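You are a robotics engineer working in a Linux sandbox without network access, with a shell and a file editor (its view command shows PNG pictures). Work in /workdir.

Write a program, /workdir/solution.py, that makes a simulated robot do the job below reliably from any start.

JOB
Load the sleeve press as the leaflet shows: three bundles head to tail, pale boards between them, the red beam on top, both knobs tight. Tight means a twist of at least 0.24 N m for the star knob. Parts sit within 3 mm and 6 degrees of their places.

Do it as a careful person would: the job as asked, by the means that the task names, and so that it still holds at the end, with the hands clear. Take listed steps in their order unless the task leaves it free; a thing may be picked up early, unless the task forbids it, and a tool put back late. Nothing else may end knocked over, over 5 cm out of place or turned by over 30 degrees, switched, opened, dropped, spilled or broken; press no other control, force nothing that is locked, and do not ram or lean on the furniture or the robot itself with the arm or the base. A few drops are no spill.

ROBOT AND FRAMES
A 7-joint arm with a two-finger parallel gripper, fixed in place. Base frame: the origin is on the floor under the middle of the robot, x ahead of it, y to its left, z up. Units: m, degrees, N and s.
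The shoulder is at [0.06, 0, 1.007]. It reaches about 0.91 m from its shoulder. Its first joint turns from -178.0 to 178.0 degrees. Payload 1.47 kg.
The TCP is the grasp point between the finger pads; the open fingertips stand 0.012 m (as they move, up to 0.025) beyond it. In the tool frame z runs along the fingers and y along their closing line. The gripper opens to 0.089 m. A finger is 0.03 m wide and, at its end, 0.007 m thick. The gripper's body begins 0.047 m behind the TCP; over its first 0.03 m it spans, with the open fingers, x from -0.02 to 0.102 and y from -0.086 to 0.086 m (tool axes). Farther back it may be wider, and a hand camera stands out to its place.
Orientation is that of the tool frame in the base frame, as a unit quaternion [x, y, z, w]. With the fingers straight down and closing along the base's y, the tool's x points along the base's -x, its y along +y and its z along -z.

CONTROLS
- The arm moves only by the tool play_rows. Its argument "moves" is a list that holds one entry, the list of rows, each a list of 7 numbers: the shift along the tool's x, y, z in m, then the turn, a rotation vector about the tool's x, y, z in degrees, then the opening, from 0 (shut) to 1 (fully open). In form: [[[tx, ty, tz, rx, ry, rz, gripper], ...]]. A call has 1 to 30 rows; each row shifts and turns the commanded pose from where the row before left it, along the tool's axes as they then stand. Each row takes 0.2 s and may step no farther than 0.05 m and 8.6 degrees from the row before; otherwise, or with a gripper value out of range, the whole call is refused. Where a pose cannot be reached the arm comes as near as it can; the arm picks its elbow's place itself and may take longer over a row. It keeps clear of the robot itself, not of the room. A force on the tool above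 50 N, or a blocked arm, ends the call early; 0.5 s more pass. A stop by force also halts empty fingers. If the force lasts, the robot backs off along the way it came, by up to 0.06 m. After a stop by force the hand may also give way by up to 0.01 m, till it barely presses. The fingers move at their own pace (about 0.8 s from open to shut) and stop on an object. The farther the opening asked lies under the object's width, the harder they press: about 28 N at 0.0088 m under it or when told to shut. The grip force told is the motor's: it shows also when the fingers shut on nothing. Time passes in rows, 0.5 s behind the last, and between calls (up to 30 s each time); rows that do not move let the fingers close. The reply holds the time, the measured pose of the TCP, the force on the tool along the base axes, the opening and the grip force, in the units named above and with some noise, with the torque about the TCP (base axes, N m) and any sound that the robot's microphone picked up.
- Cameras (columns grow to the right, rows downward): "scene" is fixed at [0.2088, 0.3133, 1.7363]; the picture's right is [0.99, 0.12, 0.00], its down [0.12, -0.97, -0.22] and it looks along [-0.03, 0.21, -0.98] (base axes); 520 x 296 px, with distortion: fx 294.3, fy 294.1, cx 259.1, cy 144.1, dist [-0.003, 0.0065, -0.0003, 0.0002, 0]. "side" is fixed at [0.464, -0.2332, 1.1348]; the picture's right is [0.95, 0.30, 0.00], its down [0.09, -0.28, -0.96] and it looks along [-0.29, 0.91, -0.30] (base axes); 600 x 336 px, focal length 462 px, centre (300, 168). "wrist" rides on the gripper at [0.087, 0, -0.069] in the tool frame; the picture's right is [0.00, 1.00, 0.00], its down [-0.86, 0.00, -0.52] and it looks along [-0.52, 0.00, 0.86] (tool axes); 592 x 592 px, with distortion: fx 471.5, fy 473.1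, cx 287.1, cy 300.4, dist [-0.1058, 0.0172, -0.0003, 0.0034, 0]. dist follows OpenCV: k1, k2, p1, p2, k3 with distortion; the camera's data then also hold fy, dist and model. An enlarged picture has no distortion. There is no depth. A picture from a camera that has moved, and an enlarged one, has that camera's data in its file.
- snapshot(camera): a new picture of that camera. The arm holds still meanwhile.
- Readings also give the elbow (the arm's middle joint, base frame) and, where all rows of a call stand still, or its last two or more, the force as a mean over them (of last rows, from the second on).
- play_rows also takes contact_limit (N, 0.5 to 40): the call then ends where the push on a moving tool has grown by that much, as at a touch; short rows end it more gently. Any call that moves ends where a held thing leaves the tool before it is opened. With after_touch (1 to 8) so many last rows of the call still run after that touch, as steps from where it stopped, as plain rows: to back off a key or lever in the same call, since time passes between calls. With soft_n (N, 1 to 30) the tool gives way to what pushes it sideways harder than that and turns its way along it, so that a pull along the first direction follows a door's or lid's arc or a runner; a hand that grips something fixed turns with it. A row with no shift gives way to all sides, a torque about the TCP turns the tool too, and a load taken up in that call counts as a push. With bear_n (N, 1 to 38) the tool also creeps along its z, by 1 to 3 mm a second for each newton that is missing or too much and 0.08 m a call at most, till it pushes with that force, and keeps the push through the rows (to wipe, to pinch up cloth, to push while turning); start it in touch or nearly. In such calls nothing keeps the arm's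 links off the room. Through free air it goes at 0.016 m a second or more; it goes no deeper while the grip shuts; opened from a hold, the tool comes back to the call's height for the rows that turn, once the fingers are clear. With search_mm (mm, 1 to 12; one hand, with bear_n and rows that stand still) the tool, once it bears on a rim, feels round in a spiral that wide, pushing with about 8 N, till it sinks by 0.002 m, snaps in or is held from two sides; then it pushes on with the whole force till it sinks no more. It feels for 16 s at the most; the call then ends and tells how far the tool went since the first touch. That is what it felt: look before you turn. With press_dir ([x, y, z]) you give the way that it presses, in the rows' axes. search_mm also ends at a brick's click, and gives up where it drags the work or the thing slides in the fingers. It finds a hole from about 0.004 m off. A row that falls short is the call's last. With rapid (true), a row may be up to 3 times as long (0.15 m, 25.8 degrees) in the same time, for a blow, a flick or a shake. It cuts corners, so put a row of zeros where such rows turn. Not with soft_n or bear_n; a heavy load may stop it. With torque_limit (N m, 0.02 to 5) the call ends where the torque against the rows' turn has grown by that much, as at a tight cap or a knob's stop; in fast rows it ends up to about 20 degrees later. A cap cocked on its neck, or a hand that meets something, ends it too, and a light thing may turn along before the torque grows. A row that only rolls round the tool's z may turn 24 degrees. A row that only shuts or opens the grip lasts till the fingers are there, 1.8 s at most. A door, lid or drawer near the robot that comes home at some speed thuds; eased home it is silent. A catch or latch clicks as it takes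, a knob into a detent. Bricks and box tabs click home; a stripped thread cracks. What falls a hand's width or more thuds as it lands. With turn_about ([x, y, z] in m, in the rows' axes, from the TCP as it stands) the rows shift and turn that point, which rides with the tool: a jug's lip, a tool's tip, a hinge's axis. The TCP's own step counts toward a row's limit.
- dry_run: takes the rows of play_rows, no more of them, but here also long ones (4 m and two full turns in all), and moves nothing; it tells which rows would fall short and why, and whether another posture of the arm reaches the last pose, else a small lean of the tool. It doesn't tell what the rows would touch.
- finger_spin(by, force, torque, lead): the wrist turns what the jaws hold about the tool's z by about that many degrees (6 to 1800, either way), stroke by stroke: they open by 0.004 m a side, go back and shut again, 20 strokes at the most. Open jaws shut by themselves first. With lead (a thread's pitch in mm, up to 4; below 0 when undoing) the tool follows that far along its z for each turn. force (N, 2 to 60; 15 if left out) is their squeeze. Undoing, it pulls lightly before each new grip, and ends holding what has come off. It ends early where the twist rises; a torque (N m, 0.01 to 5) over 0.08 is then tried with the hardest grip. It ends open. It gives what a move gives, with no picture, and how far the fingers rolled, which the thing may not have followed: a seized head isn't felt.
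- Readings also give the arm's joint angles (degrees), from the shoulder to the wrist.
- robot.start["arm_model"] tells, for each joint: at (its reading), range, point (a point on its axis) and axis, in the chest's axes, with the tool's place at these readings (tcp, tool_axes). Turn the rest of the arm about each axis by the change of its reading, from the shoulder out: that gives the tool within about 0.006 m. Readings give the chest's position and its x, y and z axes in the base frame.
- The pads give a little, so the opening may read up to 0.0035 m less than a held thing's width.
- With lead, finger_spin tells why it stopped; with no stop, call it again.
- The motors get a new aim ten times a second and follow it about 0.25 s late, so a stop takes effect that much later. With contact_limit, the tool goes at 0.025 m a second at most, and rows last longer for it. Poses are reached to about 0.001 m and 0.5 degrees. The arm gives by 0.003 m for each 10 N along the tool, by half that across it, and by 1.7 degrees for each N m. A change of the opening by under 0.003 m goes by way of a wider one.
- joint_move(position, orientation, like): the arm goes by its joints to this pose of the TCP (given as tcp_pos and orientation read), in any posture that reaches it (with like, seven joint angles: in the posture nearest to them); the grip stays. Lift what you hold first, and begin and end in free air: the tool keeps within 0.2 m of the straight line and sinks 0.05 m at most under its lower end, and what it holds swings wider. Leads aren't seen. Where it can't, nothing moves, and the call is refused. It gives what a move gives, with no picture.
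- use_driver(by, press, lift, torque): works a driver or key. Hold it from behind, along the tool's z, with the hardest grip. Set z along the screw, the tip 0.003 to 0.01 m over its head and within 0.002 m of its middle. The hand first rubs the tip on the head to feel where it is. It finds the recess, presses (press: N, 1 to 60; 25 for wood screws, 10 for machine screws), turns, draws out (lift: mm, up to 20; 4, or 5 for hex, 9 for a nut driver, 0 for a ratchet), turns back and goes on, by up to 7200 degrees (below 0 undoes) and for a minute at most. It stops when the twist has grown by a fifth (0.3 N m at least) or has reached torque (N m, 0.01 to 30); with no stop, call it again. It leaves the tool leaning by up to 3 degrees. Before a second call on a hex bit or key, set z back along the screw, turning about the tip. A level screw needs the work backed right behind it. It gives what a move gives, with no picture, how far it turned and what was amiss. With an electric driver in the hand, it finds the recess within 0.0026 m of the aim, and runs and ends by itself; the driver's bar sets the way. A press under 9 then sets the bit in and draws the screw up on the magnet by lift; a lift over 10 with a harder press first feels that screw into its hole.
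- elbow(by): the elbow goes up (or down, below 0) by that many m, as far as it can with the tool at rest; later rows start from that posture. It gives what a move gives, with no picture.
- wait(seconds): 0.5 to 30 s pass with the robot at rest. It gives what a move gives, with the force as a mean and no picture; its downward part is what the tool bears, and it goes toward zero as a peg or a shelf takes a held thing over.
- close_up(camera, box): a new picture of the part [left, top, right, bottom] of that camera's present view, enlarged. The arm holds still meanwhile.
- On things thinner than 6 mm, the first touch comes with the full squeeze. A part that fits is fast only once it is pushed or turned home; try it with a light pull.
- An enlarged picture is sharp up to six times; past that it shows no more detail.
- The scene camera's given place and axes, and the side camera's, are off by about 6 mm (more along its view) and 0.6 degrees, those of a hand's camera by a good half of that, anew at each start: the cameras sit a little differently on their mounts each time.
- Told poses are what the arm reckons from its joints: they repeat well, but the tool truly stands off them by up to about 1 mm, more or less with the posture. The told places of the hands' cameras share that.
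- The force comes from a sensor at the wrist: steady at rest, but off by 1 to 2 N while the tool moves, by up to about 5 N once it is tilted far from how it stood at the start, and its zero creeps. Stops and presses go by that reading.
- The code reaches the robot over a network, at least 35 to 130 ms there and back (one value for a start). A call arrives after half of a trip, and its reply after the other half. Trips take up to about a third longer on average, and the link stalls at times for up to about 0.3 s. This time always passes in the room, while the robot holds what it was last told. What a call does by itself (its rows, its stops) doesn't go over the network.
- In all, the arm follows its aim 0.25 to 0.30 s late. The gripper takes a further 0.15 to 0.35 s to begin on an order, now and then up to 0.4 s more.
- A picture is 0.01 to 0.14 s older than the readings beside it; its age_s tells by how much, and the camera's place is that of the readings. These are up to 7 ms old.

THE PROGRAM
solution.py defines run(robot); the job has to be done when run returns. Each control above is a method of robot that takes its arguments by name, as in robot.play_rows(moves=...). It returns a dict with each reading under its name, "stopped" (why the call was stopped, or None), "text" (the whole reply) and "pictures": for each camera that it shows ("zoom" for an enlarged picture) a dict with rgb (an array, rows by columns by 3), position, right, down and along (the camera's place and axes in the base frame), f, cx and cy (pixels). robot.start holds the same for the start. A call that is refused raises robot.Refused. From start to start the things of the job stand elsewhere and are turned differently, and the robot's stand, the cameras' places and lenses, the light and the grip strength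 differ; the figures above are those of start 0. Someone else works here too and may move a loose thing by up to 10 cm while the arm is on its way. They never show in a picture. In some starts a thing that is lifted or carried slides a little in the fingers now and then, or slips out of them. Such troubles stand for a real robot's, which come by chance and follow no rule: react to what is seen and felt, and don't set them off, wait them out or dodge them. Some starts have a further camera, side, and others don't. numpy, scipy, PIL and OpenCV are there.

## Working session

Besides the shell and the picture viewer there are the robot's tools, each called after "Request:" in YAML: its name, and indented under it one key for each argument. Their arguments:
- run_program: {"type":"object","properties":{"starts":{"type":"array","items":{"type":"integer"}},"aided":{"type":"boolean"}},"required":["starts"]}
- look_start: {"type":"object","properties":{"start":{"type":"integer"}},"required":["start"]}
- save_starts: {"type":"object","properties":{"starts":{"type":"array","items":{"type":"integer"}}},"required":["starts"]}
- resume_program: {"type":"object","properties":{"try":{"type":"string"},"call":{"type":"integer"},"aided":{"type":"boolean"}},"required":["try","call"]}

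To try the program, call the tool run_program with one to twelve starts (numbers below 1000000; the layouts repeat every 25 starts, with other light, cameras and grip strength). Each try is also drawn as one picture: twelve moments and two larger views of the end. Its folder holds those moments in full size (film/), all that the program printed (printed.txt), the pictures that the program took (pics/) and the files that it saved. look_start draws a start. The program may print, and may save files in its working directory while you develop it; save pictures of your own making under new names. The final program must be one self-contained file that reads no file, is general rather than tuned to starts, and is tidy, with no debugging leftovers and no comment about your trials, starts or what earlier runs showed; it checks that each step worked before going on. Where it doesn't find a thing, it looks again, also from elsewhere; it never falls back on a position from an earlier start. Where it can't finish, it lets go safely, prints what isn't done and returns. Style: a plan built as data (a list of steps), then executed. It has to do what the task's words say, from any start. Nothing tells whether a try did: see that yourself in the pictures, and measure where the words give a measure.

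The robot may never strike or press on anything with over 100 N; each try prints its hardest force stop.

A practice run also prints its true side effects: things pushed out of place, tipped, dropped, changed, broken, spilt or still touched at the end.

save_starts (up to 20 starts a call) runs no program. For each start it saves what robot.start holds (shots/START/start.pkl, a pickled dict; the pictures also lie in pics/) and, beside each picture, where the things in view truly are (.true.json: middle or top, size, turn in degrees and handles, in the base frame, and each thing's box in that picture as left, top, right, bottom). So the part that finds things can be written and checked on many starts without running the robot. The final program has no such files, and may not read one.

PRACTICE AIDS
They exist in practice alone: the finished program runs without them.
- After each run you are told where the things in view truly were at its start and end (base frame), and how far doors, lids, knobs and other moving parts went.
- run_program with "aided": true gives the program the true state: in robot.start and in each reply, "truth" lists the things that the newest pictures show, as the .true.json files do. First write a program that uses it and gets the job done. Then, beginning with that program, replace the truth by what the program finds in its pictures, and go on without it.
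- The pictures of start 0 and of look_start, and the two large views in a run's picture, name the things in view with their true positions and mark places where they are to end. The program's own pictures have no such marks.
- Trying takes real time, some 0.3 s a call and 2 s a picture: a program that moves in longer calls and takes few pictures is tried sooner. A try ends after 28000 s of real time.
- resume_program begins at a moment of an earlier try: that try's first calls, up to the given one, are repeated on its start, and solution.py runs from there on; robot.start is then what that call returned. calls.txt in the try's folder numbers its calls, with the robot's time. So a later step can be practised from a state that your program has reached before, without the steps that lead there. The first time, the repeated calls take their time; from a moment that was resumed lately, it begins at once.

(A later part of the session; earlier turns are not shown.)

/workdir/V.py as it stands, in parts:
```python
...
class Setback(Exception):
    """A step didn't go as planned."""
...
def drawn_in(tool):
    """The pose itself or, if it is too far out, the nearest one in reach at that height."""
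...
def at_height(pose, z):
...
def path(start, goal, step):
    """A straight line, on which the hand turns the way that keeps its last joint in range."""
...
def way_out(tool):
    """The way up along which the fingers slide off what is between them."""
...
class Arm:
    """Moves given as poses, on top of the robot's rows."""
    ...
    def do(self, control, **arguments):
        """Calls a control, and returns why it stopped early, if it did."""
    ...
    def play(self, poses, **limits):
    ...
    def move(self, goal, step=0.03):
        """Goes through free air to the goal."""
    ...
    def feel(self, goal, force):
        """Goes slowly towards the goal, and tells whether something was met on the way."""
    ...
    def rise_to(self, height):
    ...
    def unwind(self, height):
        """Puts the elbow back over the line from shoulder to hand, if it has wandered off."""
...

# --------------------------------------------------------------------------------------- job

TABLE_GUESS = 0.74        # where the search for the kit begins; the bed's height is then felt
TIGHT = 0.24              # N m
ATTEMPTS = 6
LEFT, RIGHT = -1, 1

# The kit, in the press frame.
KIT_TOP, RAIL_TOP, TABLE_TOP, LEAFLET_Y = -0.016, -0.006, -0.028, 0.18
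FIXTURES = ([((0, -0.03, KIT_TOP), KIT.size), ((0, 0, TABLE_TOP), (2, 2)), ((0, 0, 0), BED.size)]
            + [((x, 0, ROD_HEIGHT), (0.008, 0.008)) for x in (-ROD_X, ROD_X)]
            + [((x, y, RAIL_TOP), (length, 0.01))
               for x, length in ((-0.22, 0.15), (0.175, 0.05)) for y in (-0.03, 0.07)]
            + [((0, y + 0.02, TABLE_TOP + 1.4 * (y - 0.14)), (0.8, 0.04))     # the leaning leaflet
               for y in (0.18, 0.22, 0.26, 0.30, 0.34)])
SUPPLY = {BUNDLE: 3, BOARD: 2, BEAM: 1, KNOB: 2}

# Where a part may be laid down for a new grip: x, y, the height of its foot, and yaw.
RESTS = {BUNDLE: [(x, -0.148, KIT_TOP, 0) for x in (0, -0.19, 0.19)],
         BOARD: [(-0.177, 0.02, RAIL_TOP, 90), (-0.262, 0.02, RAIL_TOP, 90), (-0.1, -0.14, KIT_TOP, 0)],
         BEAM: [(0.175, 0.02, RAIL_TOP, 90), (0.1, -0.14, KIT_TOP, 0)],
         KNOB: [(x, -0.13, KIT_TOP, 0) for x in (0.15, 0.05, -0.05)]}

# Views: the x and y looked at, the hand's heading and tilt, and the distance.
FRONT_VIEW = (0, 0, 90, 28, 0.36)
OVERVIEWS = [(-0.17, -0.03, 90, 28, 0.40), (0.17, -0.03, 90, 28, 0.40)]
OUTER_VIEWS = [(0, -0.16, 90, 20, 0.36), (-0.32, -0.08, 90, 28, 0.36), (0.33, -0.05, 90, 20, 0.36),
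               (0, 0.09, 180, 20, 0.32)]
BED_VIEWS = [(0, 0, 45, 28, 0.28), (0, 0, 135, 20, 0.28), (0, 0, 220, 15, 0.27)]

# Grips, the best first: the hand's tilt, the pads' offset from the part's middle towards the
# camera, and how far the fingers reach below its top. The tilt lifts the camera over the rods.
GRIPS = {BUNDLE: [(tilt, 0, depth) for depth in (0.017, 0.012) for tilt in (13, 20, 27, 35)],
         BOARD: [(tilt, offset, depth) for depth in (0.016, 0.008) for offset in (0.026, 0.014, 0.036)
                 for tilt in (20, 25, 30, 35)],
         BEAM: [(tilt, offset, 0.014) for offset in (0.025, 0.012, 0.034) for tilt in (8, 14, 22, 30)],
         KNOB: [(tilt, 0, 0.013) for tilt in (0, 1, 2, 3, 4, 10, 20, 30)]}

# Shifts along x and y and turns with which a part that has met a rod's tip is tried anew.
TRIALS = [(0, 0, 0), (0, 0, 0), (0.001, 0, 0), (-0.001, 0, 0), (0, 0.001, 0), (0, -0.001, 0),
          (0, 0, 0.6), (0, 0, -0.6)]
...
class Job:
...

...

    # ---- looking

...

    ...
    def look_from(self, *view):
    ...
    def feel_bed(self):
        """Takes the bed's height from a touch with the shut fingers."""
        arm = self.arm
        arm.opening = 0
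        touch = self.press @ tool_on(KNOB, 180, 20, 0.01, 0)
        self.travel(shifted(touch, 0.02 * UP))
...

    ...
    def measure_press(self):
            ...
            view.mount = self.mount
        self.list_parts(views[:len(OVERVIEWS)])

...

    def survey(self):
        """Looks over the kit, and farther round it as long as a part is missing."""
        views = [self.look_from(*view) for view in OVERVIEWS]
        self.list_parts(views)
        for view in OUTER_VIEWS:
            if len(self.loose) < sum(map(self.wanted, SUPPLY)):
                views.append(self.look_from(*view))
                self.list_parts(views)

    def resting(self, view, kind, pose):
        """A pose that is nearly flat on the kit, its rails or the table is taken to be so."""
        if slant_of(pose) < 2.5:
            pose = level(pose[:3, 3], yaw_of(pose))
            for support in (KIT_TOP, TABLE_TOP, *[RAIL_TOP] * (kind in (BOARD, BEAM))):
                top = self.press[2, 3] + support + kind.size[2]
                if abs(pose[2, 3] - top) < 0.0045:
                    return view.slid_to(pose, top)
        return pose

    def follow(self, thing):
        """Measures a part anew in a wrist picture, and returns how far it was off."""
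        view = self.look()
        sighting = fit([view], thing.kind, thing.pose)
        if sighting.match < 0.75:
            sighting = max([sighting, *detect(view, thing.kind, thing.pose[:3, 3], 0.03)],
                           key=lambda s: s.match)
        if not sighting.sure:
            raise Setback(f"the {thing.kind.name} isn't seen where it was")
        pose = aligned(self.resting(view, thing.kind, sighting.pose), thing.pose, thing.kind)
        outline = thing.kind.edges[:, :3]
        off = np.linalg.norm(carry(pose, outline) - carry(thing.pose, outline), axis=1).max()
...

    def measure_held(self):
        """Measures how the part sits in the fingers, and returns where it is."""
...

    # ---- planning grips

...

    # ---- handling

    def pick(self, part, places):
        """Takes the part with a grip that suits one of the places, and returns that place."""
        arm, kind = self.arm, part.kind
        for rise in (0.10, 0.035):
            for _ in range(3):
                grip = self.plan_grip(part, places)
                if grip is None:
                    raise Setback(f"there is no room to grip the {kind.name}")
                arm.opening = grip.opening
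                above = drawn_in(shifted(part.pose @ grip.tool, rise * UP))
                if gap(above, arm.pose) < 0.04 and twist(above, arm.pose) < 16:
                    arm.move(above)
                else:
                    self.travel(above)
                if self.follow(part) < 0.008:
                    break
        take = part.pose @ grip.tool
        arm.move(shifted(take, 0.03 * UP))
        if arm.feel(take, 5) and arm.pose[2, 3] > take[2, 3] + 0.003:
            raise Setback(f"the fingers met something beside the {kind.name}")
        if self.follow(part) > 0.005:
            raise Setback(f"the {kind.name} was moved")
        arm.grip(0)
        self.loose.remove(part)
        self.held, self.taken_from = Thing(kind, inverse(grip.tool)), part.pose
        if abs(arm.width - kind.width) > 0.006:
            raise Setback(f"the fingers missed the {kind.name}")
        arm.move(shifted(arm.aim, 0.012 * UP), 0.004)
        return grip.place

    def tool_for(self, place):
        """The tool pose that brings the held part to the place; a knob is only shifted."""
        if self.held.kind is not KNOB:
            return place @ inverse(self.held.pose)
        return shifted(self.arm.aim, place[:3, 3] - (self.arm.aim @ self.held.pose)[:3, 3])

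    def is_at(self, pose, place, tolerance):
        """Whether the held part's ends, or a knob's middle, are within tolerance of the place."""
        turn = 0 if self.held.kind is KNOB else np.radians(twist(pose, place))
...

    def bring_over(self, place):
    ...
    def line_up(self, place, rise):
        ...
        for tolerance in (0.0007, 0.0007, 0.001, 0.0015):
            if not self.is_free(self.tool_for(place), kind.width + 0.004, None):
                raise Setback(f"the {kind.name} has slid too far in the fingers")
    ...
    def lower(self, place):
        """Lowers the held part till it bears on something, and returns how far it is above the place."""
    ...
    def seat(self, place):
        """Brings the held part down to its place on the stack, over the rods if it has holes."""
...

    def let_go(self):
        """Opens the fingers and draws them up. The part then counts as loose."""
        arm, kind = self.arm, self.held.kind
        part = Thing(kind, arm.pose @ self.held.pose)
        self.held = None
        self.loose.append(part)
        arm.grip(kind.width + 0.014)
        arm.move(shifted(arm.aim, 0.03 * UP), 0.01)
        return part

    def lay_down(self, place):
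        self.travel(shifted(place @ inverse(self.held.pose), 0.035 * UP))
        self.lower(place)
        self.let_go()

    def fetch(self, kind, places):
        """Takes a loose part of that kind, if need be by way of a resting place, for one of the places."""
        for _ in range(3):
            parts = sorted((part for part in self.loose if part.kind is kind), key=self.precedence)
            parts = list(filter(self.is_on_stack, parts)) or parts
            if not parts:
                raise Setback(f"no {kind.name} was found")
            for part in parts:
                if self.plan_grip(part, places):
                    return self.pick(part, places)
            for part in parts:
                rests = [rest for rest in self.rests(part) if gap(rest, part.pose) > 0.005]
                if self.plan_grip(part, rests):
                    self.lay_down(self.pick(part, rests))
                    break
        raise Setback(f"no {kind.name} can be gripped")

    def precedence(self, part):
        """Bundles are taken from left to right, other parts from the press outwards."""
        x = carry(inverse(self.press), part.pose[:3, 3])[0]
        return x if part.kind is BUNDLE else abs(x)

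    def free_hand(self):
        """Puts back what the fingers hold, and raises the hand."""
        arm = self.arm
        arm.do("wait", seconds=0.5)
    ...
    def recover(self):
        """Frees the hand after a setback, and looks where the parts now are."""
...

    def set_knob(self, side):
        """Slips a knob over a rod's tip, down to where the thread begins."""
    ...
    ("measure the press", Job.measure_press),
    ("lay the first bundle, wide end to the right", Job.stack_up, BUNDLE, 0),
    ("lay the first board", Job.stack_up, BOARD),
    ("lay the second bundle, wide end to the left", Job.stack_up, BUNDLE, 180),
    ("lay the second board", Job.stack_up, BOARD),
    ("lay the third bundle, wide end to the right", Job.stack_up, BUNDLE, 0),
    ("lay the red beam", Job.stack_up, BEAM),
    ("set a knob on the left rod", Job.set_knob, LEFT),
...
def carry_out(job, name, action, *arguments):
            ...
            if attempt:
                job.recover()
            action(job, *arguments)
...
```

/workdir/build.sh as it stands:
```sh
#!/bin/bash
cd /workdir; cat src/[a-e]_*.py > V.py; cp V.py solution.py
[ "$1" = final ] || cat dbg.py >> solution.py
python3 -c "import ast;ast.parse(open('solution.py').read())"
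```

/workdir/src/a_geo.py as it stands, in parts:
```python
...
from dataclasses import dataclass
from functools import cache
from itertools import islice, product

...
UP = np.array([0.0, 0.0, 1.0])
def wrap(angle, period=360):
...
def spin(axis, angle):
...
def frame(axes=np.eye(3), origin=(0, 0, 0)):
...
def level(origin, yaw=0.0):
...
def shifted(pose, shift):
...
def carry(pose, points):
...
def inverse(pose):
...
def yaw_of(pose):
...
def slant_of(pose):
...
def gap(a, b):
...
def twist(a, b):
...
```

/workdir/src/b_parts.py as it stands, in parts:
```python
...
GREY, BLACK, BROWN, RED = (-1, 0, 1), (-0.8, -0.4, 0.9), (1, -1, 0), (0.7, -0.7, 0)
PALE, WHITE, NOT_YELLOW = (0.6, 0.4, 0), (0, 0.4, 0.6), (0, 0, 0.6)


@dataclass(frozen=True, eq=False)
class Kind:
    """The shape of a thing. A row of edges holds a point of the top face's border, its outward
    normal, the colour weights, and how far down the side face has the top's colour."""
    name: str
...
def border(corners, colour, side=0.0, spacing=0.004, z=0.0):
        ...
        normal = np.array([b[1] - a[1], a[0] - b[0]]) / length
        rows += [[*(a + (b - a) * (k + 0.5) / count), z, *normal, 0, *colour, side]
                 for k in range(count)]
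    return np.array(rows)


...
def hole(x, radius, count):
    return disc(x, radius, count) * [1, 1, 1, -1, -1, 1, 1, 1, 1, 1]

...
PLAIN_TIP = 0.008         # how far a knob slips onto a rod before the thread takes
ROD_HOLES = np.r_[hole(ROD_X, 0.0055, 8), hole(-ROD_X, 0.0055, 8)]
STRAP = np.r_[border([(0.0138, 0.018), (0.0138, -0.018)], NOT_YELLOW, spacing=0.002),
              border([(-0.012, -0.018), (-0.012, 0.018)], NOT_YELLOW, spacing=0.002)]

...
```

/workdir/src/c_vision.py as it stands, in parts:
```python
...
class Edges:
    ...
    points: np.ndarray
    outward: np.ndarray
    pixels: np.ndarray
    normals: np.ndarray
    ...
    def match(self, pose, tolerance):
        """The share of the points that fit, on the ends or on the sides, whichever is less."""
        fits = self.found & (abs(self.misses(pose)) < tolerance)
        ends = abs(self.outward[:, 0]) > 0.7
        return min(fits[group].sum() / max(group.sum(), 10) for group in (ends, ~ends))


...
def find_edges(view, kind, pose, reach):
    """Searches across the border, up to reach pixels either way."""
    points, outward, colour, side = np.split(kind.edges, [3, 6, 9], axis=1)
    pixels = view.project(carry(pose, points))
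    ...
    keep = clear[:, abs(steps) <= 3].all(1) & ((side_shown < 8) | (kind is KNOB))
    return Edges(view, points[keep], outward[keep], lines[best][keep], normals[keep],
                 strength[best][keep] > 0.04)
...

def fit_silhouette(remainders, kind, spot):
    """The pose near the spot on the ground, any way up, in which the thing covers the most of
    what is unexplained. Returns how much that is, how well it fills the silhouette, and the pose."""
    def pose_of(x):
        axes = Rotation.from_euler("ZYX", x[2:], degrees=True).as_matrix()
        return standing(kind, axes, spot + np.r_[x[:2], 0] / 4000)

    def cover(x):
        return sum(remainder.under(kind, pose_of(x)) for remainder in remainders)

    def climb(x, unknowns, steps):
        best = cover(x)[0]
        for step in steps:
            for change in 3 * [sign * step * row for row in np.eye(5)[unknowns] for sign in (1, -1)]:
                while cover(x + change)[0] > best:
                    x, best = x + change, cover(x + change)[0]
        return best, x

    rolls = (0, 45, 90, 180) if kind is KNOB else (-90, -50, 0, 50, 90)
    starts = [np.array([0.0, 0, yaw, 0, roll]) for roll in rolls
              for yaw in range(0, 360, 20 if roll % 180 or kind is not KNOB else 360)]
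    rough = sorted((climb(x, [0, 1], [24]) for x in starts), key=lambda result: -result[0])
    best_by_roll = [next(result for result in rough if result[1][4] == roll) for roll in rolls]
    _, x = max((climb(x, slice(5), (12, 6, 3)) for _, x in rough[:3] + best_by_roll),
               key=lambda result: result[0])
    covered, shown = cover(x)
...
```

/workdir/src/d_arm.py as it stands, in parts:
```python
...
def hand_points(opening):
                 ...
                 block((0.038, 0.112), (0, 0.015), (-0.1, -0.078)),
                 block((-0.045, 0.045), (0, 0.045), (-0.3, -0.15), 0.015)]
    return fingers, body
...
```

View /tmp/m.png

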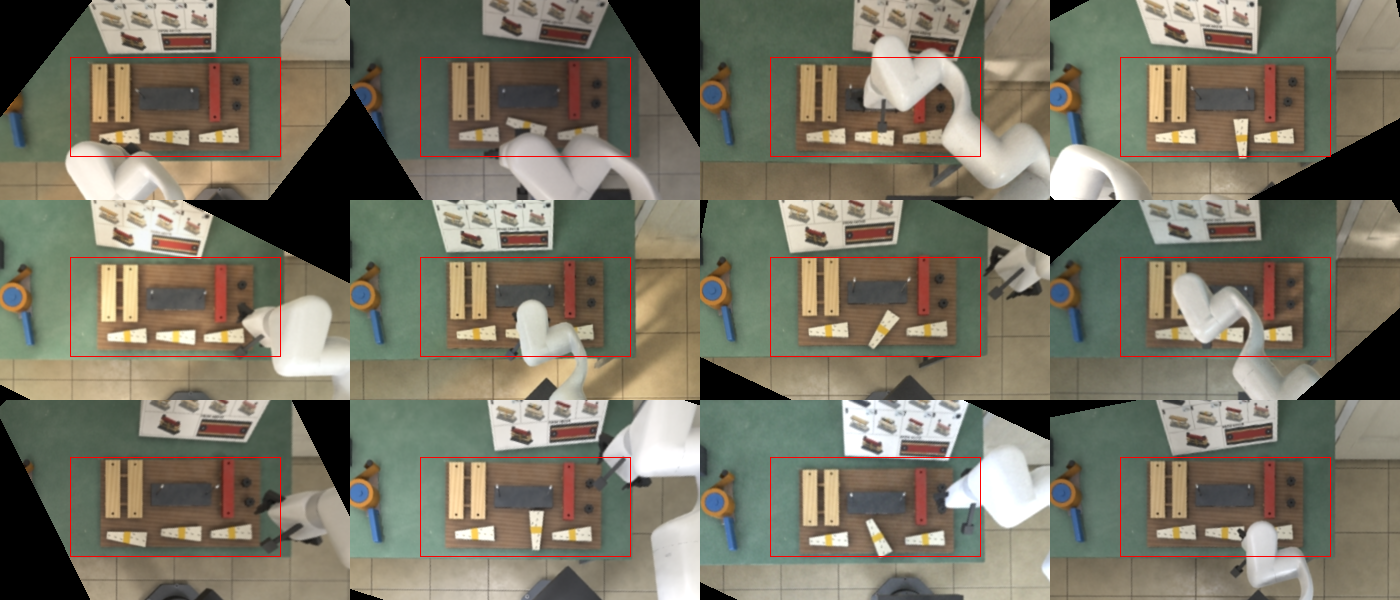

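```bash
cd /workdir && python3 - <<'EOF'
import re
p='src/a_geo.py'; s=open(p).read()
s=s.replace("from functools import cache\nfrom itertools import islice, product","from functools import cache, partial\nfrom itertools import product")
open(p,'w').write(s)

p='src/b_parts.py'; s=open(p).read()
s=s.replace('''PALE, WHITE, NOT_YELLOW = (0.6, 0.4, 0), (0, 0.4, 0.6), (0, 0, 0.6)
''','''PALE, WHITE, NOT_YELLOW = (0.6, 0.4, 0), (0, 0.4, 0.6), (0, 0, 0.6)
SIDE, END, MARK = range(3)      # what an edge belongs to; marks are straps and holes for the rods
''')
s=s.replace('''    normal, the colour weights, and how far down the side face has the top's colour."""''','''    normal, the colour weights, how far down the side face has the top's colour, and its group."""''')
s=s.replace('''        rows += [[*(a + (b - a) * (k + 0.5) / count), z, *normal, 0, *colour, side]
                 for k in range(count)]
    return np.array(rows)
''','''        group = END if abs(normal[0]) > 0.7 else SIDE
        rows += [[*(a + (b - a) * (k + 0.5) / count), z, *normal, 0, *colour, side, group]
                 for k in range(count)]
    return np.array(rows)


def marks(*borders):
    rows = np.vstack(borders)
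    return np.c_[rows[:, :-1], np.full(len(rows), MARK)]
''')
s=s.replace("[1, 1, 1, -1, -1, 1, 1, 1, 1, 1]","[1, 1, 1, -1, -1, 1, 1, 1, 1, 1, 1]")
s=s.replace("ROD_HOLES = np.r_[hole(ROD_X, 0.0055, 8), hole(-ROD_X, 0.0055, 8)]","ROD_HOLES = marks(hole(ROD_X, 0.0055, 8), hole(-ROD_X, 0.0055, 8))")
s=s.replace('''STRAP = np.r_[border([(0.0138, 0.018), (0.0138, -0.018)], NOT_YELLOW, spacing=0.002),
              border([(-0.012, -0.018), (-0.012, 0.018)], NOT_YELLOW, spacing=0.002)]''','''STRAP = marks(border([(0.0138, 0.018), (0.0138, -0.018)], NOT_YELLOW, spacing=0.002),
              border([(-0.012, -0.018), (-0.012, 0.018)], NOT_YELLOW, spacing=0.002))''')
open(p,'w').write(s)

p='src/c_vision.py'; s=open(p).read()
s=s.replace("    outward: np.ndarray\n","    groups: np.ndarray\n")
s=s.replace('''        """The share of the points that fit, on the ends or on the sides, whichever is less."""
        fits = self.found & (abs(self.misses(pose)) < tolerance)
        ends = abs(self.outward[:, 0]) > 0.7
        return min(fits[group].sum() / max(group.sum(), 10) for group in (ends, ~ends))
''','''        """The share of the points that fit: on the sides, and on the ends or the marks as well."""
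        fits = self.found & (abs(self.misses(pose)) < tolerance)
        sides, ends, marked = (fits[self.groups == group].sum() / max(np.sum(self.groups == group), least)
                               for group, least in ((SIDE, 10), (END, 10), (MARK, 8)))
        return min(sides, max(ends, marked))
''')
s=s.replace("points, outward, colour, side = np.split(kind.edges, [3, 6, 9], axis=1)","points, outward, colour, side, groups = np.split(kind.edges, [3, 6, 9, 10], axis=1)")
s=s.replace("Edges(view, points[keep], outward[keep], lines","Edges(view, points[keep], groups[keep, 0], lines")
i=s.index("def fit_silhouette")
s=s[:i]+'''def fit_silhouette(remainders, kind, spot):
    """The pose near the spot on the ground, in any way that the thing can lie, in which it covers
    the most of what is unexplained. Returns how much that is, the share of it, and the pose."""
    def pose_of(x):
        axes = Rotation.from_euler("ZX", x[2:], degrees=True).as_matrix()
        return standing(kind, axes, spot + np.r_[x[:2], 0] / 4000)

    def cover(x):
        return sum(remainder.under(kind, pose_of(x)) for remainder in remainders)

    def climb(x, steps):
        best = cover(x)[0]
        for step in steps:
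            for change in 2 * [sign * step * row for row in np.eye(4)[:3] for sign in (1, -1)]:
                while (covered := cover(x + change)[0]) > best:
                    x, best = x + change, covered
        return best, tuple(x)

    rolls = (0, 45, 90, 180) if kind is KNOB else (-50, 0, 50, 90)
    rough = [max(climb(np.array([0, 0, yaw, roll]), [20]) for yaw in range(0, 360, 45)) for roll in rolls]
    x = np.array(max(climb(np.array(x), (10, 5, 2.5)) for _, x in rough)[1])
    covered, shown = cover(x)
    return covered, covered / max(shown, 1), pose_of(x)

'''
open(p,'w').write(s)

p='src/d_arm.py'; s=open(p).read()
s=s.replace('''                 block((-0.045, 0.045), (0, 0.045), (-0.3, -0.15), 0.015)]''','''                 block((-0.045, 0.045), (0, 0.045), (-0.21, -0.15), 0.015),
                 block((-0.12, 0.08), (0, 0.08), (-0.29, -0.21), 0.02)]''')
open(p,'w').write(s)
EOF
git -C /workdir status 2>/dev/null | head -1
cat > src/e_bench.py <<'EOF'

# ------------------------------------------------------------------------------------- bench

LEFT, RIGHT = -1, 1
SUPPLY = {BUNDLE: 3, BOARD: 2, BEAM: 1, KNOB: 2}

# The stack from the bed up, with the yaw of each part; a bundle's wide end points that way.
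LAYERS = [(BUNDLE, 0), (BOARD, 0), (BUNDLE, 180), (BOARD, 0), (BUNDLE, 0), (BEAM, 0)]

# The kit in the press frame, as blocks that reach down from a top face: its middle and its size.
KIT_TOP, RAIL_TOP, TABLE_TOP, LEAFLET_Y = -0.016, -0.006, -0.028, 0.18
KIT_MIDDLE, WORKTOP = (0, -0.03, KIT_TOP), (0.82, 0.38)
FLOORS = [(KIT_MIDDLE, KIT.size), ((0, 0, TABLE_TOP), (2, 2))]
SUPPORTS = [((0, 0, 0), BED.size)] + [((x, y, RAIL_TOP), (length, 0.01)) for y in (-0.03, 0.07)
                                      for x, length in ((-0.22, 0.15), (0.175, 0.05))]
RODS = [((x, 0, ROD_HEIGHT), ROD.size) for x in (-ROD_X, ROD_X)]
LEAFLET = [((0, y + 0.02, TABLE_TOP + 1.4 * (y - 0.14)), (0.8, 0.04)) for y in np.arange(LEAFLET_Y, 0.35, 0.04)]
RAIL_SLOTS = {BOARD: (-0.177, 0.02), BEAM: (0.175, 0.02)}

# Grips, the best first: the hand's tilt, the pads' offset from the part's middle towards the
# camera, and how far the fingers reach below its top. The tilt lifts the camera over the rods.
GRIPS = {BUNDLE: [(tilt, 0, depth) for depth in (0.017, 0.012) for tilt in (13, 20, 27, 35)],
         BOARD: [(tilt, offset, depth) for depth in (0.016, 0.008) for offset in (0.026, 0.014, 0.036)
                 for tilt in (20, 25, 30, 35)],
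         BEAM: [(tilt, offset, 0.014) for offset in (0.025, 0.012, 0.034) for tilt in (8, 14, 22, 30)],
         KNOB: [(tilt, 0, 0.013) for tilt in (0, 1, 2, 3, 4)]}

# Further grips, which are good enough to shift a part that lies badly.
ROUGH_GRIPS = {kind: [(tilt, side * offset, depth) for offset in offsets for side in (1, -1)[:1 + bool(offset)]
                      for depth in depths for tilt in (5, 18, 32)]
               for kind, offsets, depths in ((BUNDLE, (0, 0.02, 0.04), (0.016, 0.009)),
                                             (BOARD, (0, 0.025, 0.05, 0.07), (0.008,)),
                                             (BEAM, (0, 0.02, 0.04), (0.014, 0.008)),
                                             (KNOB, (0,), (0.013,)))}


@dataclass(eq=False)
class Thing:
    kind: Kind
    pose: np.ndarray

    @property
    def tumbled(self):
        return slant_of(self.pose) > (12 if self.kind is KNOB else 35)

    @property
    def corners(self):
        return carry(self.pose, np.vstack(self.kind.solids))

    @property
    def spine(self):
        """Points along its middle line."""
        length, width, height = self.kind.size
        return carry(self.pose, np.linspace((width - length, 0, -height), (length - width, 0, -height), 15) / 2)

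    def top(self, scale=1.0):
        """Points round and along its top face, drawn in towards the middle by the scale."""
        along = np.linspace((-0.5, 0, 0), (0.5, 0, 0), 15) * self.kind.size
        return carry(self.pose, scale * np.r_[self.kind.edges[:, :3], along])

    @property
    def blocks(self):
        """Blocks that hold it, each as the pose and the size of a top face."""
        if self.tumbled:
            box = level((0, 0, 0), yaw_of(self.pose))
            corners = carry(inverse(box), self.corners)
            low, high = corners.min(0), corners.max(0)
            return [(box @ level((*(low + high)[:2] / 2, high[2])), high - low)]
        if self.kind is BUNDLE:
            return [(self.pose @ level((x, 0, 0)), (0.03, 0.045 + BUNDLE.taper * x))
                    for x in (0, -0.03, 0.03, -0.06, 0.06)]
        return [(self.pose, self.kind.size)]


@dataclass
class Grip:
    """A way to take a part and the place that it can be brought to that way."""
    tool: np.ndarray      # in the part's frame
    width: float
    opening: float
    place: np.ndarray


def tool_on(width, way, tilt, offset, depth):
    tip, (sin, cos) = fingertip(width), (np.sin(np.radians(tilt)), np.cos(np.radians(tilt)))
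    origin = (offset - (tip - 0.006) * sin, 0, tip * cos + 0.015 * sin - depth)
    return level((0, 0, 0), way) @ frame(hand(0, tilt), origin)


def clearances(points, pose, size):
    """How far each of the points keeps from a block that reaches down from this top face."""
    local = carry(inverse(pose), points)
    return np.max(np.c_[abs(local[:, :2]) - np.array(size[:2]) / 2, local[:, 2]], 1)


def keep_off(points, blocks, margin):
    return all(clearances(points, *block).min() > margin for block in blocks)


def is_free(tool, openings, blocks):
    """Whether the hand can come down to this pose, with each of the openings, and touch no block."""
    return all(keep_off(carry(tool, points), blocks, margin) for opening in openings
               for points, margin in zip(hand_points(round(opening, 3)), (0.001, 0.003)))


def finger_ends(tool):
    return carry(tool, [(0, side * 0.03, 0.02) for side in (-1, 1)])


def aligned(pose, other, kind):
    """Of the poses in which the thing looks the same, the one nearest to the other."""
    turn = yaw_of(pose) - yaw_of(other)
    return pose @ level((0, 0, 0), wrap(turn, kind.period) - turn)


def overlap(a, b):
    """Whether two things would reach into each other."""
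    apart, (_, width, height) = a.spine[:, None] - b.spine, 0.3 * np.add(a.kind.size, b.kind.size)
    return np.any((np.linalg.norm(apart[..., :2], axis=2) < width) & (abs(apart[..., 2]) < height))


class Bench:
    """What is known of the press and the parts, and how the hand can get at them."""

    def __init__(self):
        self.press = None
        self.loose = []       # the parts known to lie about
        self.stack = []       # the parts in the press, from the bed up
        self.knobs = {}       # the knobs that are on their rods, by side
        self.shunned = []     # the points at which fingers have failed to take a part

    @property
    def fitted(self):
        return [*self.stack, *self.knobs.values()]

    @property
    def missing(self):
        """The kinds of which a part isn't accounted for."""
        return [kind for kind, count in SUPPLY.items()
                if sum(thing.kind is kind for thing in self.fitted + self.loose) < count]

    @property
    def stack_height(self):
        return sum(thing.kind.size[2] for thing in self.stack)

    @property
    def next_layer(self):
        """The kind of part that goes on the stack next, and the poses that it may have there."""
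        kind, yaw = LAYERS[len(self.stack)]
        return kind, [self.press @ level((0, 0, self.stack_height + kind.size[2]), turn)
                      for turn in np.arange(yaw, yaw + 360, kind.period)]

    @property
    def intruders(self):
        """The loose parts that lie on the press or lean over it."""
        zone = [(self.press @ frame(spin("x", 180), 0.007 * UP), np.add(BED.size, 0.04))]
        return [part for part in self.loose if not keep_off(np.r_[part.top(), part.corners], zone, 0)]

    def rod_top(self, side):
        return self.press @ level((side * ROD_X, 0, ROD_HEIGHT))

    def above_stack(self, thing):
        """How far the thing's foot is above the top of the stack."""
        return thing.pose[2, 3] - thing.kind.size[2] - self.press[2, 3] - self.stack_height

    def blocks(self, fixtures, things):
        return ([(self.press @ level(top), size) for top, size in fixtures]
                + [block for thing in things for block in thing.blocks])

    def obstacles(self, but=None):
        return self.blocks(FLOORS + SUPPORTS + RODS + LEAFLET,
                           [thing for thing in self.loose + self.fitted if thing is not but])

    def ground(self, points):
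        """The height of the table, kit or stack under the points."""
        return max(pose[2, 3] for pose, size in self.blocks(FLOORS + SUPPORTS, self.stack)
                   if clearances(points * (1, 1, 0) + pose[2, 3] * UP - 0.001 * UP, pose, size).min() < 0)

    def lies_flat(self, thing, tolerance=0.0045):
        rise = thing.pose[2, 3] - thing.kind.size[2] - self.ground(thing.top(0.8))
        return abs(rise) < tolerance and (slant_of(thing.pose) < 3.5 or thing.kind is KNOB and not thing.tumbled)

    def covering(self, part):
        """The loose parts that lie on top of this one."""
        return [other for other in self.loose if other is not part and not keep_off(part.top(), other.blocks, -0.003)]

    def take_in(self, tolerance):
        """Counts a loose part as the stack's next layer if it sits in that place, and tells whether one does."""
        kind, places = self.next_layer
        for part, place in product(self.loose, places):
            if (part.kind is kind and gap(part.pose, place) < tolerance and twist(part.pose, place) < 3
                    and abs(self.above_stack(part)) < 0.004):
                self.loose.remove(part)
                self.stack.append(part)
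                return True
        return False

    # ---- finding the parts in views

    def resting(self, view, thing):
        """The pose of a thing that was seen in the view; if that is nearly flat, it is taken to be so."""
        if not self.lies_flat(thing):
            return thing.pose
        top = self.ground(thing.top(0.8)) + thing.kind.size[2]
        return view.slid_to(level(thing.pose[:3, 3], yaw_of(thing.pose)), top)

    def sightings(self, views, kind):
        """The parts of that kind whose borders show in the views, each with the merit of its fit."""
        fits, found = [], []
        on_stack = carry(self.press, (0, 0, self.stack_height + kind.size[2]))
        for view in views:
            eye, along = view.pose[:3, 3], view.pose[:3, 2]
            on_kit = eye + along * (self.press[2, 3] + KIT_TOP + 0.006 + kind.size[2] - eye[2]) / along[2]
            guesses = (candidates(view, kind, on_kit, 0.24, SUPPLY[kind] + 1)
                       + candidates(view, kind, on_stack, 0.1, 1))
            for guess, rise in product(guesses, (0, 0.012, 0.024)):
                guess = view.slid_to(guess, guess[2, 3] + rise)
                if not any(known.match > 0.8 and gap(known.pose, guess) < 0.012 for known in fits):
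                    fits.append(fit(views, kind, guess, FALLEN, (16, 12, 6, 3, 3)))
                    thing = Thing(kind, fits[-1].pose)
                    upright = self.lies_flat(thing, 0.0025) if kind is KNOB else not thing.tumbled
                    if fits[-1].sure and upright and carry(inverse(self.press), thing.pose[:3, 3])[1] < LEAFLET_Y:
                        found.append((fits[-1].merit, Thing(kind, self.resting(view, thing))))
        return found

    def list_parts(self, views):
        """Notes the loose parts in the views; of two that overlap, the better fit counts."""
        self.loose = []
        sightings = [sighting for kind in self.missing for sighting in self.sightings(views, kind)]
        for _, thing in sorted(sightings, key=lambda sighting: -sighting[0]):
            if thing.kind in self.missing and not any(overlap(thing, other) for other in self.fitted + self.loose):
                self.loose.append(thing)

    def remainder(self, view):
        middle = self.press @ level(KIT_MIDDLE)
        bodies = [carry(self.press @ level(top), slab(*size[:2], top[2] - KIT_TOP)) for top, size in SUPPORTS + RODS]
        bodies += [carry(thing.pose, solid) for thing in self.fitted + self.loose for solid in thing.kind.solids]
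        return Remainder(view, carry(middle, KIT.edges[:, :3]),
                         carry(middle, oblong(*WORKTOP, GREY, z=TABLE_TOP - KIT_TOP)[:, :3]), bodies)

    def odd_spots(self, views):
        """The points on the kit or table where the views agree that something unknown lies, the clearest first."""
        x, y = np.meshgrid(*(np.arange(-side / 2, side / 2, 0.004) for side in WORKTOP))
        points = carry(self.press @ level(KIT_MIDDLE), np.c_[x.ravel(), y.ravel(), np.full(x.size, 0.008)])
        votes = np.array([self.remainder(view).at(points) for view in views])
        score = cv2.blur((votes.sum(0) / (abs(votes).sum(0) + 1)).reshape(x.shape), (5, 5)).ravel()
        spots = []
        while len(spots) < 3 and score.max() > 0.3:
            spot = points[score.argmax()]
            spots.append(np.r_[spot[:2], self.ground(spot[None])])
            score[np.linalg.norm(points - spot, axis=1) < 0.04] = 0
        return spots

    # ---- planning

    def entry_rise(self, kind, place):
        """How far above its place a part is lined up: just over the rods if it goes onto them."""
        if kind in (BOARD, BEAM) and gap(place, self.press) < 0.01:
            return self.press[2, 3] + ROD_HEIGHT + 0.005 + kind.size[2] - place[2, 3]
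        return 0.004 if kind is KNOB else 0.012

    def can_take(self, tool, openings, blocks):
        return (reachable(tool) and reachable(shifted(tool, 0.03 * UP)) and is_free(tool, openings, blocks)
                and all(np.linalg.norm(finger_ends(tool) - point, axis=1).min() > 0.012 for point in self.shunned))

    def plan_grip(self, part, places, shapes=None):
        """The best grip that takes the part to one of the places, or None."""
        kind, blocks = part.kind, self.obstacles(but=part)
        for (tilt, offset, depth), spare in product(shapes or GRIPS[kind], (0.016, 0.009)):
            options = []
            for way in range(0, 360, 15 if kind is KNOB else 180):
                width = kind.width + kind.taper * (-offset if way else offset)
                tool, openings = tool_on(width, way, tilt, offset, depth), (width, width + spare)
                take = part.pose @ tool
                for place in places if self.can_take(take, openings, blocks) else []:
                    if kind is KNOB:
                        place = place @ level((0, 0, 0), bearing(place @ tool) - heading_of(place @ tool))
                    put = place @ tool
                    if reachable(put) and reachable(shifted(put, self.entry_rise(kind, place) * UP)):
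                        cost = abs(roll_of(take)) + 3 * abs(wrap(heading_of(put) - yaw_of(self.press) - 170))
                        options.append((cost, Grip(tool, *openings, place)))
            for _, grip in sorted(options, key=lambda option: option[0]):
                if is_free(grip.place @ grip.tool, (grip.width, grip.opening), blocks):
                    return grip
        return None

    def rests(self, part):
        """Free places for the part: on its rails, else the nearest ones at the front of the kit."""
        kind, blocks = part.kind, self.obstacles(but=part)
        height = kind.size[2]
        places = sorted((self.press @ level((x, y, KIT_TOP + height))
                         for x, y in product(np.arange(-0.22, 0.23, 0.02), (-0.115, -0.14, -0.165))),
                        key=lambda place: gap(place, part.pose))
        if kind in RAIL_SLOTS:
            places.insert(0, self.press @ level((*RAIL_SLOTS[kind], RAIL_TOP + height), 90))
        for room in (0.02, 0.012):
            for place, way in product(places, (0, 180)):
                rest = Thing(kind, place @ level((0, 0, 0), way))
                if keep_off(rest.top() + (room + 0.001 - height) * UP, blocks, room):
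                    yield rest.pose

    def plan_righting(self, knob):
        """A pinch across a tumbled knob's head, and a place where the hand, tilted otherwise, leaves it
        more nearly upright; or None. A knob that is let go at a slant below a limit tips towards upright."""
        blocks, openings = self.obstacles(but=knob), (KNOB.width, KNOB.width + 0.02)
        head, tilts = carry(knob.pose, (0, 0, -0.0065)), range(-30, 61, 5)
        on_head = slant_of(knob.pose) > 170
        headings = yaw_of(knob.pose) + np.arange(90, 450, 30 if on_head else 180)
        pinches = [(0.004, 0, 0.022)] if on_head else [(0, 0, 0.0155), (-0.005, 0, 0.0155)]
        spot = next(self.rests(knob), knob.pose)[:3, 3] + (0.004 - KNOB.size[2]) * UP
        options = []
        for heading, tilt, pinch in product(headings, tilts, pinches):
            take = frame(hand(heading, tilt), head - hand(heading, tilt) @ pinch)
            if self.can_take(take, openings, blocks):
                tool = inverse(knob.pose) @ take
                for turn, new_tilt in product((-60, 0, 60), tilts):
                    place = standing(KNOB, hand(bearing(level(spot)) + turn, new_tilt) @ tool[:3, :3].T, spot)
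                    turns_left = np.searchsorted((24, 68, 108), slant_of(place))
                    effort = abs(tilt - 15) + abs(new_tilt - 15) + abs(roll_of(take)) / 10 + abs(turn) / 10
                    options.append((1000 * turns_left + 1.5 * slant_of(place) + effort, Grip(tool, *openings, place)))
        for _, grip in sorted(options, key=lambda option: option[0]):
            put = grip.place @ grip.tool
            if reachable(put) and is_free(put, openings, blocks):
                return grip
        return None

    def plan_shift(self, part):
        """A grip that takes a badly lying part to where it lies better, or None."""
        if part.tumbled:
            return self.plan_righting(part) if part.kind is KNOB else None
        rests = (rest for rest in self.rests(part) if gap(rest, part.pose) > 0.005)
        shapes = GRIPS[part.kind] * self.lies_flat(part) + ROUGH_GRIPS[part.kind]
        for places in (islice(rests, 2), islice(rests, 16)):
            if grip := self.plan_grip(part, list(places), shapes):
                return grip
        return None

    def plan_drag(self, part):
        """A pose with the shut fingers on top of the part, and the pull that gives it the most room; or None."""
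        blocks, (top, _) = self.obstacles(but=part), part.blocks[0]
        foot = part.corners[:, 2].min()
        outline = part.top() * (1, 1, 0) + foot * UP
        walls = [(pose, size) for pose, size in blocks if pose[2, 3] > foot + 0.004]

        def room(pull):
            apart = np.min([clearances(outline + pull, *wall) for wall in walls], 0)
            on_kit = -clearances(outline + pull - UP, self.press @ level(KIT_MIDDLE), KIT.size)
            return np.mean(np.minimum(apart, 0.025) + np.minimum(on_kit, 0))

        toppling = part.tumbled and part.kind is not KNOB
        pulls = [0.04 * spin("z", yaw_of(top) + way)[:, 0] for way in range(90, 450, 180 if toppling else 45)]
        for pull, tilt, offset, way in product(sorted(pulls, key=room, reverse=True)[:2], (0, 15, 30),
                                               np.array([0, -0.2, 0.2]) * part.kind.size[0], range(0, 360, 90)):
            touch = level(carry(top, (offset, 0, 0)), yaw_of(top)) @ tool_on(0, way, tilt, 0, 0)
            if all(self.can_take(shifted(touch, pull * share), [0], blocks) for share in (0, 0.5, 1)):
                return touch, pull
        return None
EOF
python3 - <<'EOF'
p='/workdir/src/a_geo.py'; s=open(p).read()
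s=s.replace("from itertools import product","from itertools import islice, product")
open(p,'w').write(s)
EOF
mv src/e_job.py src/f_job.py; sed -i 's/\[a-e\]/[a-f]/' build.sh
```

```text
(no output)
```

```bash
cd /workdir && python3 - <<'EOF'
p='src/e_bench.py'; s=open(p).read()
s=s.replace("clearances(points * (1, 1, 0) + pose[2, 3] * UP - 0.001 * UP, pose, size).min() < 0)","clearances(points * (1, 1, 0) + (pose[2, 3] - 0.01) * UP, pose, size).min() < 0)")
open(p,'w').write(s)

p='src/f_job.py'; s=open(p).read()
def between(a,b): i=s.index(a); return s[i:s.index(b,i)]
head='''
# --------------------------------------------------------------------------------------- job

TABLE_GUESS = 0.74        # where the search for the kit begins; the bed's height is then felt
TIGHT = 0.24              # N m
ATTEMPTS = 8

# Views: the x and y looked at, the hand's heading and tilt, and the distance.
FRONT_VIEW = (0, 0, 90, 28, 0.36)
OVERVIEWS = [(-0.17, -0.03, 90, 28, 0.40), (0.17, -0.03, 90, 28, 0.40)]
OUTER_VIEWS = [(0.33, -0.05, 90, 20, 0.36), (0, -0.16, 90, 20, 0.36), (-0.32, -0.08, 90, 28, 0.36),
               (0, 0.09, 180, 20, 0.32)]
BED_VIEWS = [(0, 0, 45, 28, 0.28), (0, 0, 135, 20, 0.28), (0, 0, 220, 15, 0.27)]

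# Shifts along x and y and turns with which a part that has met a rod's tip is tried anew.
TRIALS = [(0, 0, 0), (0, 0, 0), (0.001, 0, 0), (-0.001, 0, 0), (0, 0.001, 0), (0, -0.001, 0),
          (0, 0, 0.6), (0, 0, -0.6)]


def facing_robot(pose):
    """The level pose whose y points away from the robot."""
    away = bearing(pose) - 90
    return level(pose[:3, 3], away + wrap(yaw_of(pose) - away, 180))


class Job(Bench):
    """The bench with the arm that works at it."""

    def __init__(self, robot):
        super().__init__()
        self.arm = Arm(robot)
        self.mount = np.eye(4)
        self.held = None      # the part in the fingers, with its pose in the tool frame
        self.taken_from = None
        self.knob_grips = {}  # the tool's pose in the frame of each knob that is on a rod
        self.surveys = 0

    @property
    def travel_height(self):
        """The height at which the hand, and what hangs from it, passes over everything."""
        tops = [self.rod_top(LEFT)[2, 3]] + [thing.corners[:, 2].max() for thing in self.fitted + self.loose]
        hang = -(self.held.corners @ self.arm.aim[2, :3]).min() if self.held else 0
        return max(tops) + max(0.046, hang + 0.012)

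    def travel(self, goal):
        if self.held is None:
            self.arm.unwind(self.travel_height)
        self.arm.travel(goal, self.travel_height)

'''
looking=between("    # ---- looking","    def list_parts")
looking=looking.replace("self.list_parts(views[:len(OVERVIEWS)])","self.list_parts(views)").replace("tool_on(KNOB, 180, 20, 0.01, 0)","tool_on(0, 180, 20, 0.01, 0)")
survey='''    def survey(self):
        """Finds the loose parts anew, each time from other sides. A bundle on top of the stack is
        looked at too, since a falling part may have knocked it aside."""
        turn = (0, 25, -25)[self.surveys % 3]
        self.surveys += 1
        views = [self.look_from(x, y, heading + turn, *rest) for x, y, heading, *rest in OVERVIEWS + OUTER_VIEWS]
        top = self.stack.pop() if self.stack and self.stack[-1].kind is BUNDLE else None
        self.list_parts(views)
        if top and not self.take_in(0.002):
            if self.covering(top) and all(part.kind is not BUNDLE for part in self.intruders):
                self.stack.append(top)
        for spot in self.odd_spots(views):
            if self.missing and all(gap(level(spot), part.pose) > 0.03 for part in self.loose):
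                self.inspect(spot, views)

    def inspect(self, spot, views):
        """Looks at a spot from three more sides, and notes the missing part whose silhouette shows there."""
        x, y, _ = carry(inverse(self.press), spot)
        views = views + [self.look_from(x, y, heading, -10, 0.28) for heading in (15, 165, 240)]
        remainders = [self.remainder(view) for view in views]
        _, share, pose, kind = max(((*fit_silhouette(remainders, kind, spot), kind) for kind in self.missing),
                                   key=lambda result: result[0])
        if share > 0.6:
            self.loose.append(Thing(kind, pose))

    def take_stock(self):
        if self.missing:
            self.survey()

'''
follow=between("    def follow","    # ---- planning grips")
follow=follow.replace("self.resting(view, thing.kind, sighting.pose)","self.resting(view, Thing(thing.kind, sighting.pose))")
handling='''    # ---- handling

    def pick(self, part, plan):
        """Takes the part with the grip that plan gives for it, and returns that grip's place. A part
        that lies flat is watched on the way down, and the grip is planned anew as it is seen better."""
        arm, watch = self.arm, self.lies_flat(part)
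        grip = plan(part)
        try:
            for rise in (0.10, 0.035):
                self.hover(part, grip, rise)
                if watch and self.follow(part) > 0.001:
                    grip = plan(part) or grip
            self.close_on(part, grip, watch)
        except Setback:
            self.shunned += list(finger_ends(part.pose @ grip.tool))
            raise
        self.shunned = []
        self.loose.remove(part)
        self.held, self.taken_from = Thing(part.kind, inverse(grip.tool)), part.pose
        arm.move(shifted(arm.aim, 0.012 * UP), 0.004)
        return grip.place

    def hover(self, part, grip, rise):
        arm, take = self.arm, part.pose @ grip.tool
        above = drawn_in(shifted(take, rise * way_out(take)))
        arm.opening = grip.opening
        if gap(above, arm.pose) < 0.04 and twist(above, arm.pose) < 16:
            arm.move(above)
        else:
            self.travel(above)

    def close_on(self, part, grip, watch):
        """Lowers the fingers round the part and shuts them."""
        arm, name, take = self.arm, part.kind.name, part.pose @ grip.tool
        self.hover(part, grip, 0.03)
        if arm.feel(take, 5) and arm.pose[2, 3] > take[2, 3] + 0.003:
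            raise Setback(f"the fingers met something beside the {name}")
        if watch and self.follow(part) > 0.005:
            raise Setback(f"the {name} was moved")
        arm.grip(0)
        if abs(arm.width - grip.width) > 0.006:
            arm.grip(grip.opening)
            raise Setback(f"the fingers missed the {name}")

'''
mid=between("    def tool_for","    def let_go")
mid=mid.replace("if not self.is_free(self.tool_for(place), kind.width + 0.004, None):","if not is_free(self.tool_for(place), [kind.width + 0.004], self.obstacles()):")
rest='''    def let_go(self):
        """Opens the fingers, draws them up, and returns the part as it was left."""
        arm = self.arm
        part = Thing(self.held.kind, arm.pose @ self.held.pose)
        self.held = None
        arm.grip(arm.width + 0.014)
        arm.move(shifted(arm.aim, 0.03 * UP), 0.01)
        return part

    def lay_down(self, place):
        """Carries the held part to a place on the kit, only just lifted if the way is clear."""
        arm, put, blocks = self.arm, place @ inverse(self.held.pose), self.obstacles()
        height = min(max(arm.aim[2, 3], put[2, 3]) + 0.04, self.travel_height)
        load = np.r_[self.held.top(), self.held.corners, *hand_points(round(arm.width, 3))]
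        if not all(keep_off(carry(pose, load), blocks, 0.015)
                   for pose in path(at_height(arm.aim, height), at_height(put, height), 0.02)):
            height = self.travel_height
        arm.travel(shifted(put, 0.025 * UP), height)
        self.lower(place)
        return self.let_go()

    def drag(self, part):
        """Pulls a part that leaves no room for the fingers aside, with the fingertips on its top."""
        arm, plan = self.arm, self.plan_drag(part)
        if plan is None:
            raise Setback(f"there is no way to get at the {part.kind.name}")
        touch, pull = plan
        arm.opening = 0
        self.travel(shifted(touch, 0.015 * UP))
        self.loose.remove(part)
        if arm.feel(shifted(touch, -0.02 * UP), 4):
            arm.play([arm.aim] * 3 + path(arm.aim, shifted(arm.aim, pull), 0.004), bear_n=10)
        arm.move(shifted(arm.aim, 0.03 * UP), 0.01)

    def make_way(self, parts):
        """Shifts one of the parts. Unless it lay flat beside the press, all is looked at anew."""
        layers, part = len(self.stack), next(filter(self.plan_shift, parts), None)
        if part is None:
            self.drag(parts[0])
        elif self.lies_flat(part) and not self.intruders:
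            self.loose.append(self.lay_down(self.pick(part, self.plan_shift)))
        else:
            self.lay_down(self.pick(part, self.plan_shift))
        self.take_stock()
        if len(self.stack) < layers:
            raise Setback("the top bundle has been knocked aside")

    def fetch(self, kind, places):
        """Takes a loose part of that kind for one of the places, and returns that place. What lies on
        the press goes first, and parts that lie badly, or on top of those wanted, are shifted."""
        plan = partial(self.plan_grip, places=places)
        for _ in range(6):
            intruders = self.intruders
            parts = sorted(intruders or [part for part in self.loose if part.kind is kind], key=self.precedence)
            if not parts:
                raise Setback(f"no {kind.name} was found")
            for part in parts if len(intruders) < 2 else []:
                if part.kind is kind and self.lies_flat(part) and not self.covering(part) and plan(part):
                    return self.pick(part, plan)
            self.make_way([top for part in parts for top in self.covering(part) or [part]])
        raise Setback(f"no {kind.name} can be gripped")

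    def precedence(self, part):
        """Bundles are taken from left to right, other parts from the press outwards."""
        x = carry(inverse(self.press), part.pose[:3, 3])[0]
        return x if part.kind is BUNDLE else abs(x)

    def free_hand(self):
        """Lays down what the fingers hold and raises the hand. The loose parts may now be anywhere."""
        arm = self.arm
        arm.do("wait", seconds=0.5)
        if self.held and arm.width > 0.015:
            tool, blocks = inverse(self.held.pose), self.obstacles()
            rests = (rest for rest in self.rests(Thing(self.held.kind, self.taken_from))
                     if reachable(rest @ tool) and is_free(rest @ tool, [arm.width + 0.014], blocks))
            self.lay_down(next(rests, self.taken_from))
        self.held = None
        if self.press is not None and arm.pose[2, 3] < self.travel_height - 0.03:
            arm.move(shifted(arm.aim, 0.03 * way_out(arm.aim)), 0.01)
            arm.rise_to(self.travel_height)
        self.loose = []

    # ---- the steps

    def add_layer(self):
        """Lays the next part on the stack, and sees that it sits in its place."""
        kind, places = self.next_layer
        for tolerance in (0.0014, 0.0014, 0.0018, 0.0022, 0.0025) if kind is BUNDLE else [0.0025] * 4:
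            if self.take_in(tolerance):
                return
            place = self.fetch(kind, places)
            if gap(self.taken_from, place) < 0.01 and twist(self.taken_from, place) < 8:
                self.measure_held()
            else:
                self.bring_over(place)
            self.seat(place)
            self.loose.append(self.let_go())
            self.arm.rise_to(self.travel_height)
            self.follow(self.loose[-1])
        raise Setback(f"the {kind.name} doesn't stay in its place")

    def stack_up(self, layers):
        """Builds the stack up to that many layers."""
        self.take_stock()
        while len(self.stack) < layers:
            self.add_layer()

'''
tail=s[s.index("    def set_knob"):]
tail=tail.replace('''        arm = self.arm
        place = self.fetch(KNOB''','''        arm = self.arm
        self.take_stock()
        place = self.fetch(KNOB''')
for a,b in (("Job.stack_up, BUNDLE, 0),\n    (\"lay the first board\", Job.stack_up, BOARD)","Job.stack_up, 1),\n    (\"lay the first board\", Job.stack_up, 2)"),("Job.stack_up, BUNDLE, 180","Job.stack_up, 3"),("Job.stack_up, BOARD","Job.stack_up, 4"),("Job.stack_up, BUNDLE, 0","Job.stack_up, 5"),("Job.stack_up, BEAM","Job.stack_up, 6"),("job.recover()","job.free_hand()")):
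    assert a in tail,a; tail=tail.replace(a,b)
open(p,'w').write(head+looking+survey+follow+handling+mid+rest+tail)
EOF
./build.sh; python3 -c "import V"; python3 --version; grep -n "feel_bed" -A12 src/f_job.py | head -30
```

```text
Python 3.13.15
80:    def feel_bed(self):
81-        """Takes the bed's height from a touch with the shut fingers."""
82-        arm = self.arm
83-        arm.opening = 0
84-        touch = self.press @ tool_on(0, 180, 20, 0.01, 0)
85-        self.travel(shifted(touch, 0.02 * UP))
86-        if not arm.feel(shifted(touch, -0.02 * UP), 3):
87-            raise Setback("the bed wasn't felt")
88-        self.press = at_height(self.press, carry(arm.pose, (-0.015, 0, fingertip(0)))[2])
89-        arm.move(shifted(arm.aim, 0.02 * UP))
90-
91-    def bed_border(self, view):
92-        return [find_edges(view, BED, aligned(bed.pose, self.press, BED), 2)
--
470:    ("feel the bed's height", Job.feel_bed),
471-    ("measure the press", Job.measure_press),
472-    ("lay the first bundle, wide end to the right", Job.stack_up, 1),
473-    ("lay the first board", Job.stack_up, 2),
474-    ("lay the second bundle, wide end to the left", Job.stack_up, 3),
475-    ("lay the second board", Job.stack_up, 4),
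476-    ("lay the third bundle, wide end to the right", Job.stack_up, 5),
477-    ("lay the red beam", Job.stack_up, 6),
478-    ("set a knob on the left rod", Job.set_knob, LEFT),
479-    ("run the left knob down", Job.run_down, LEFT),
480-    ("set a knob on the right rod", Job.set_knob, RIGHT),
481-    ("run the right knob down", Job.run_down, RIGHT),
482-    ("tighten the right knob", Job.tighten, RIGHT, 0.33),
```

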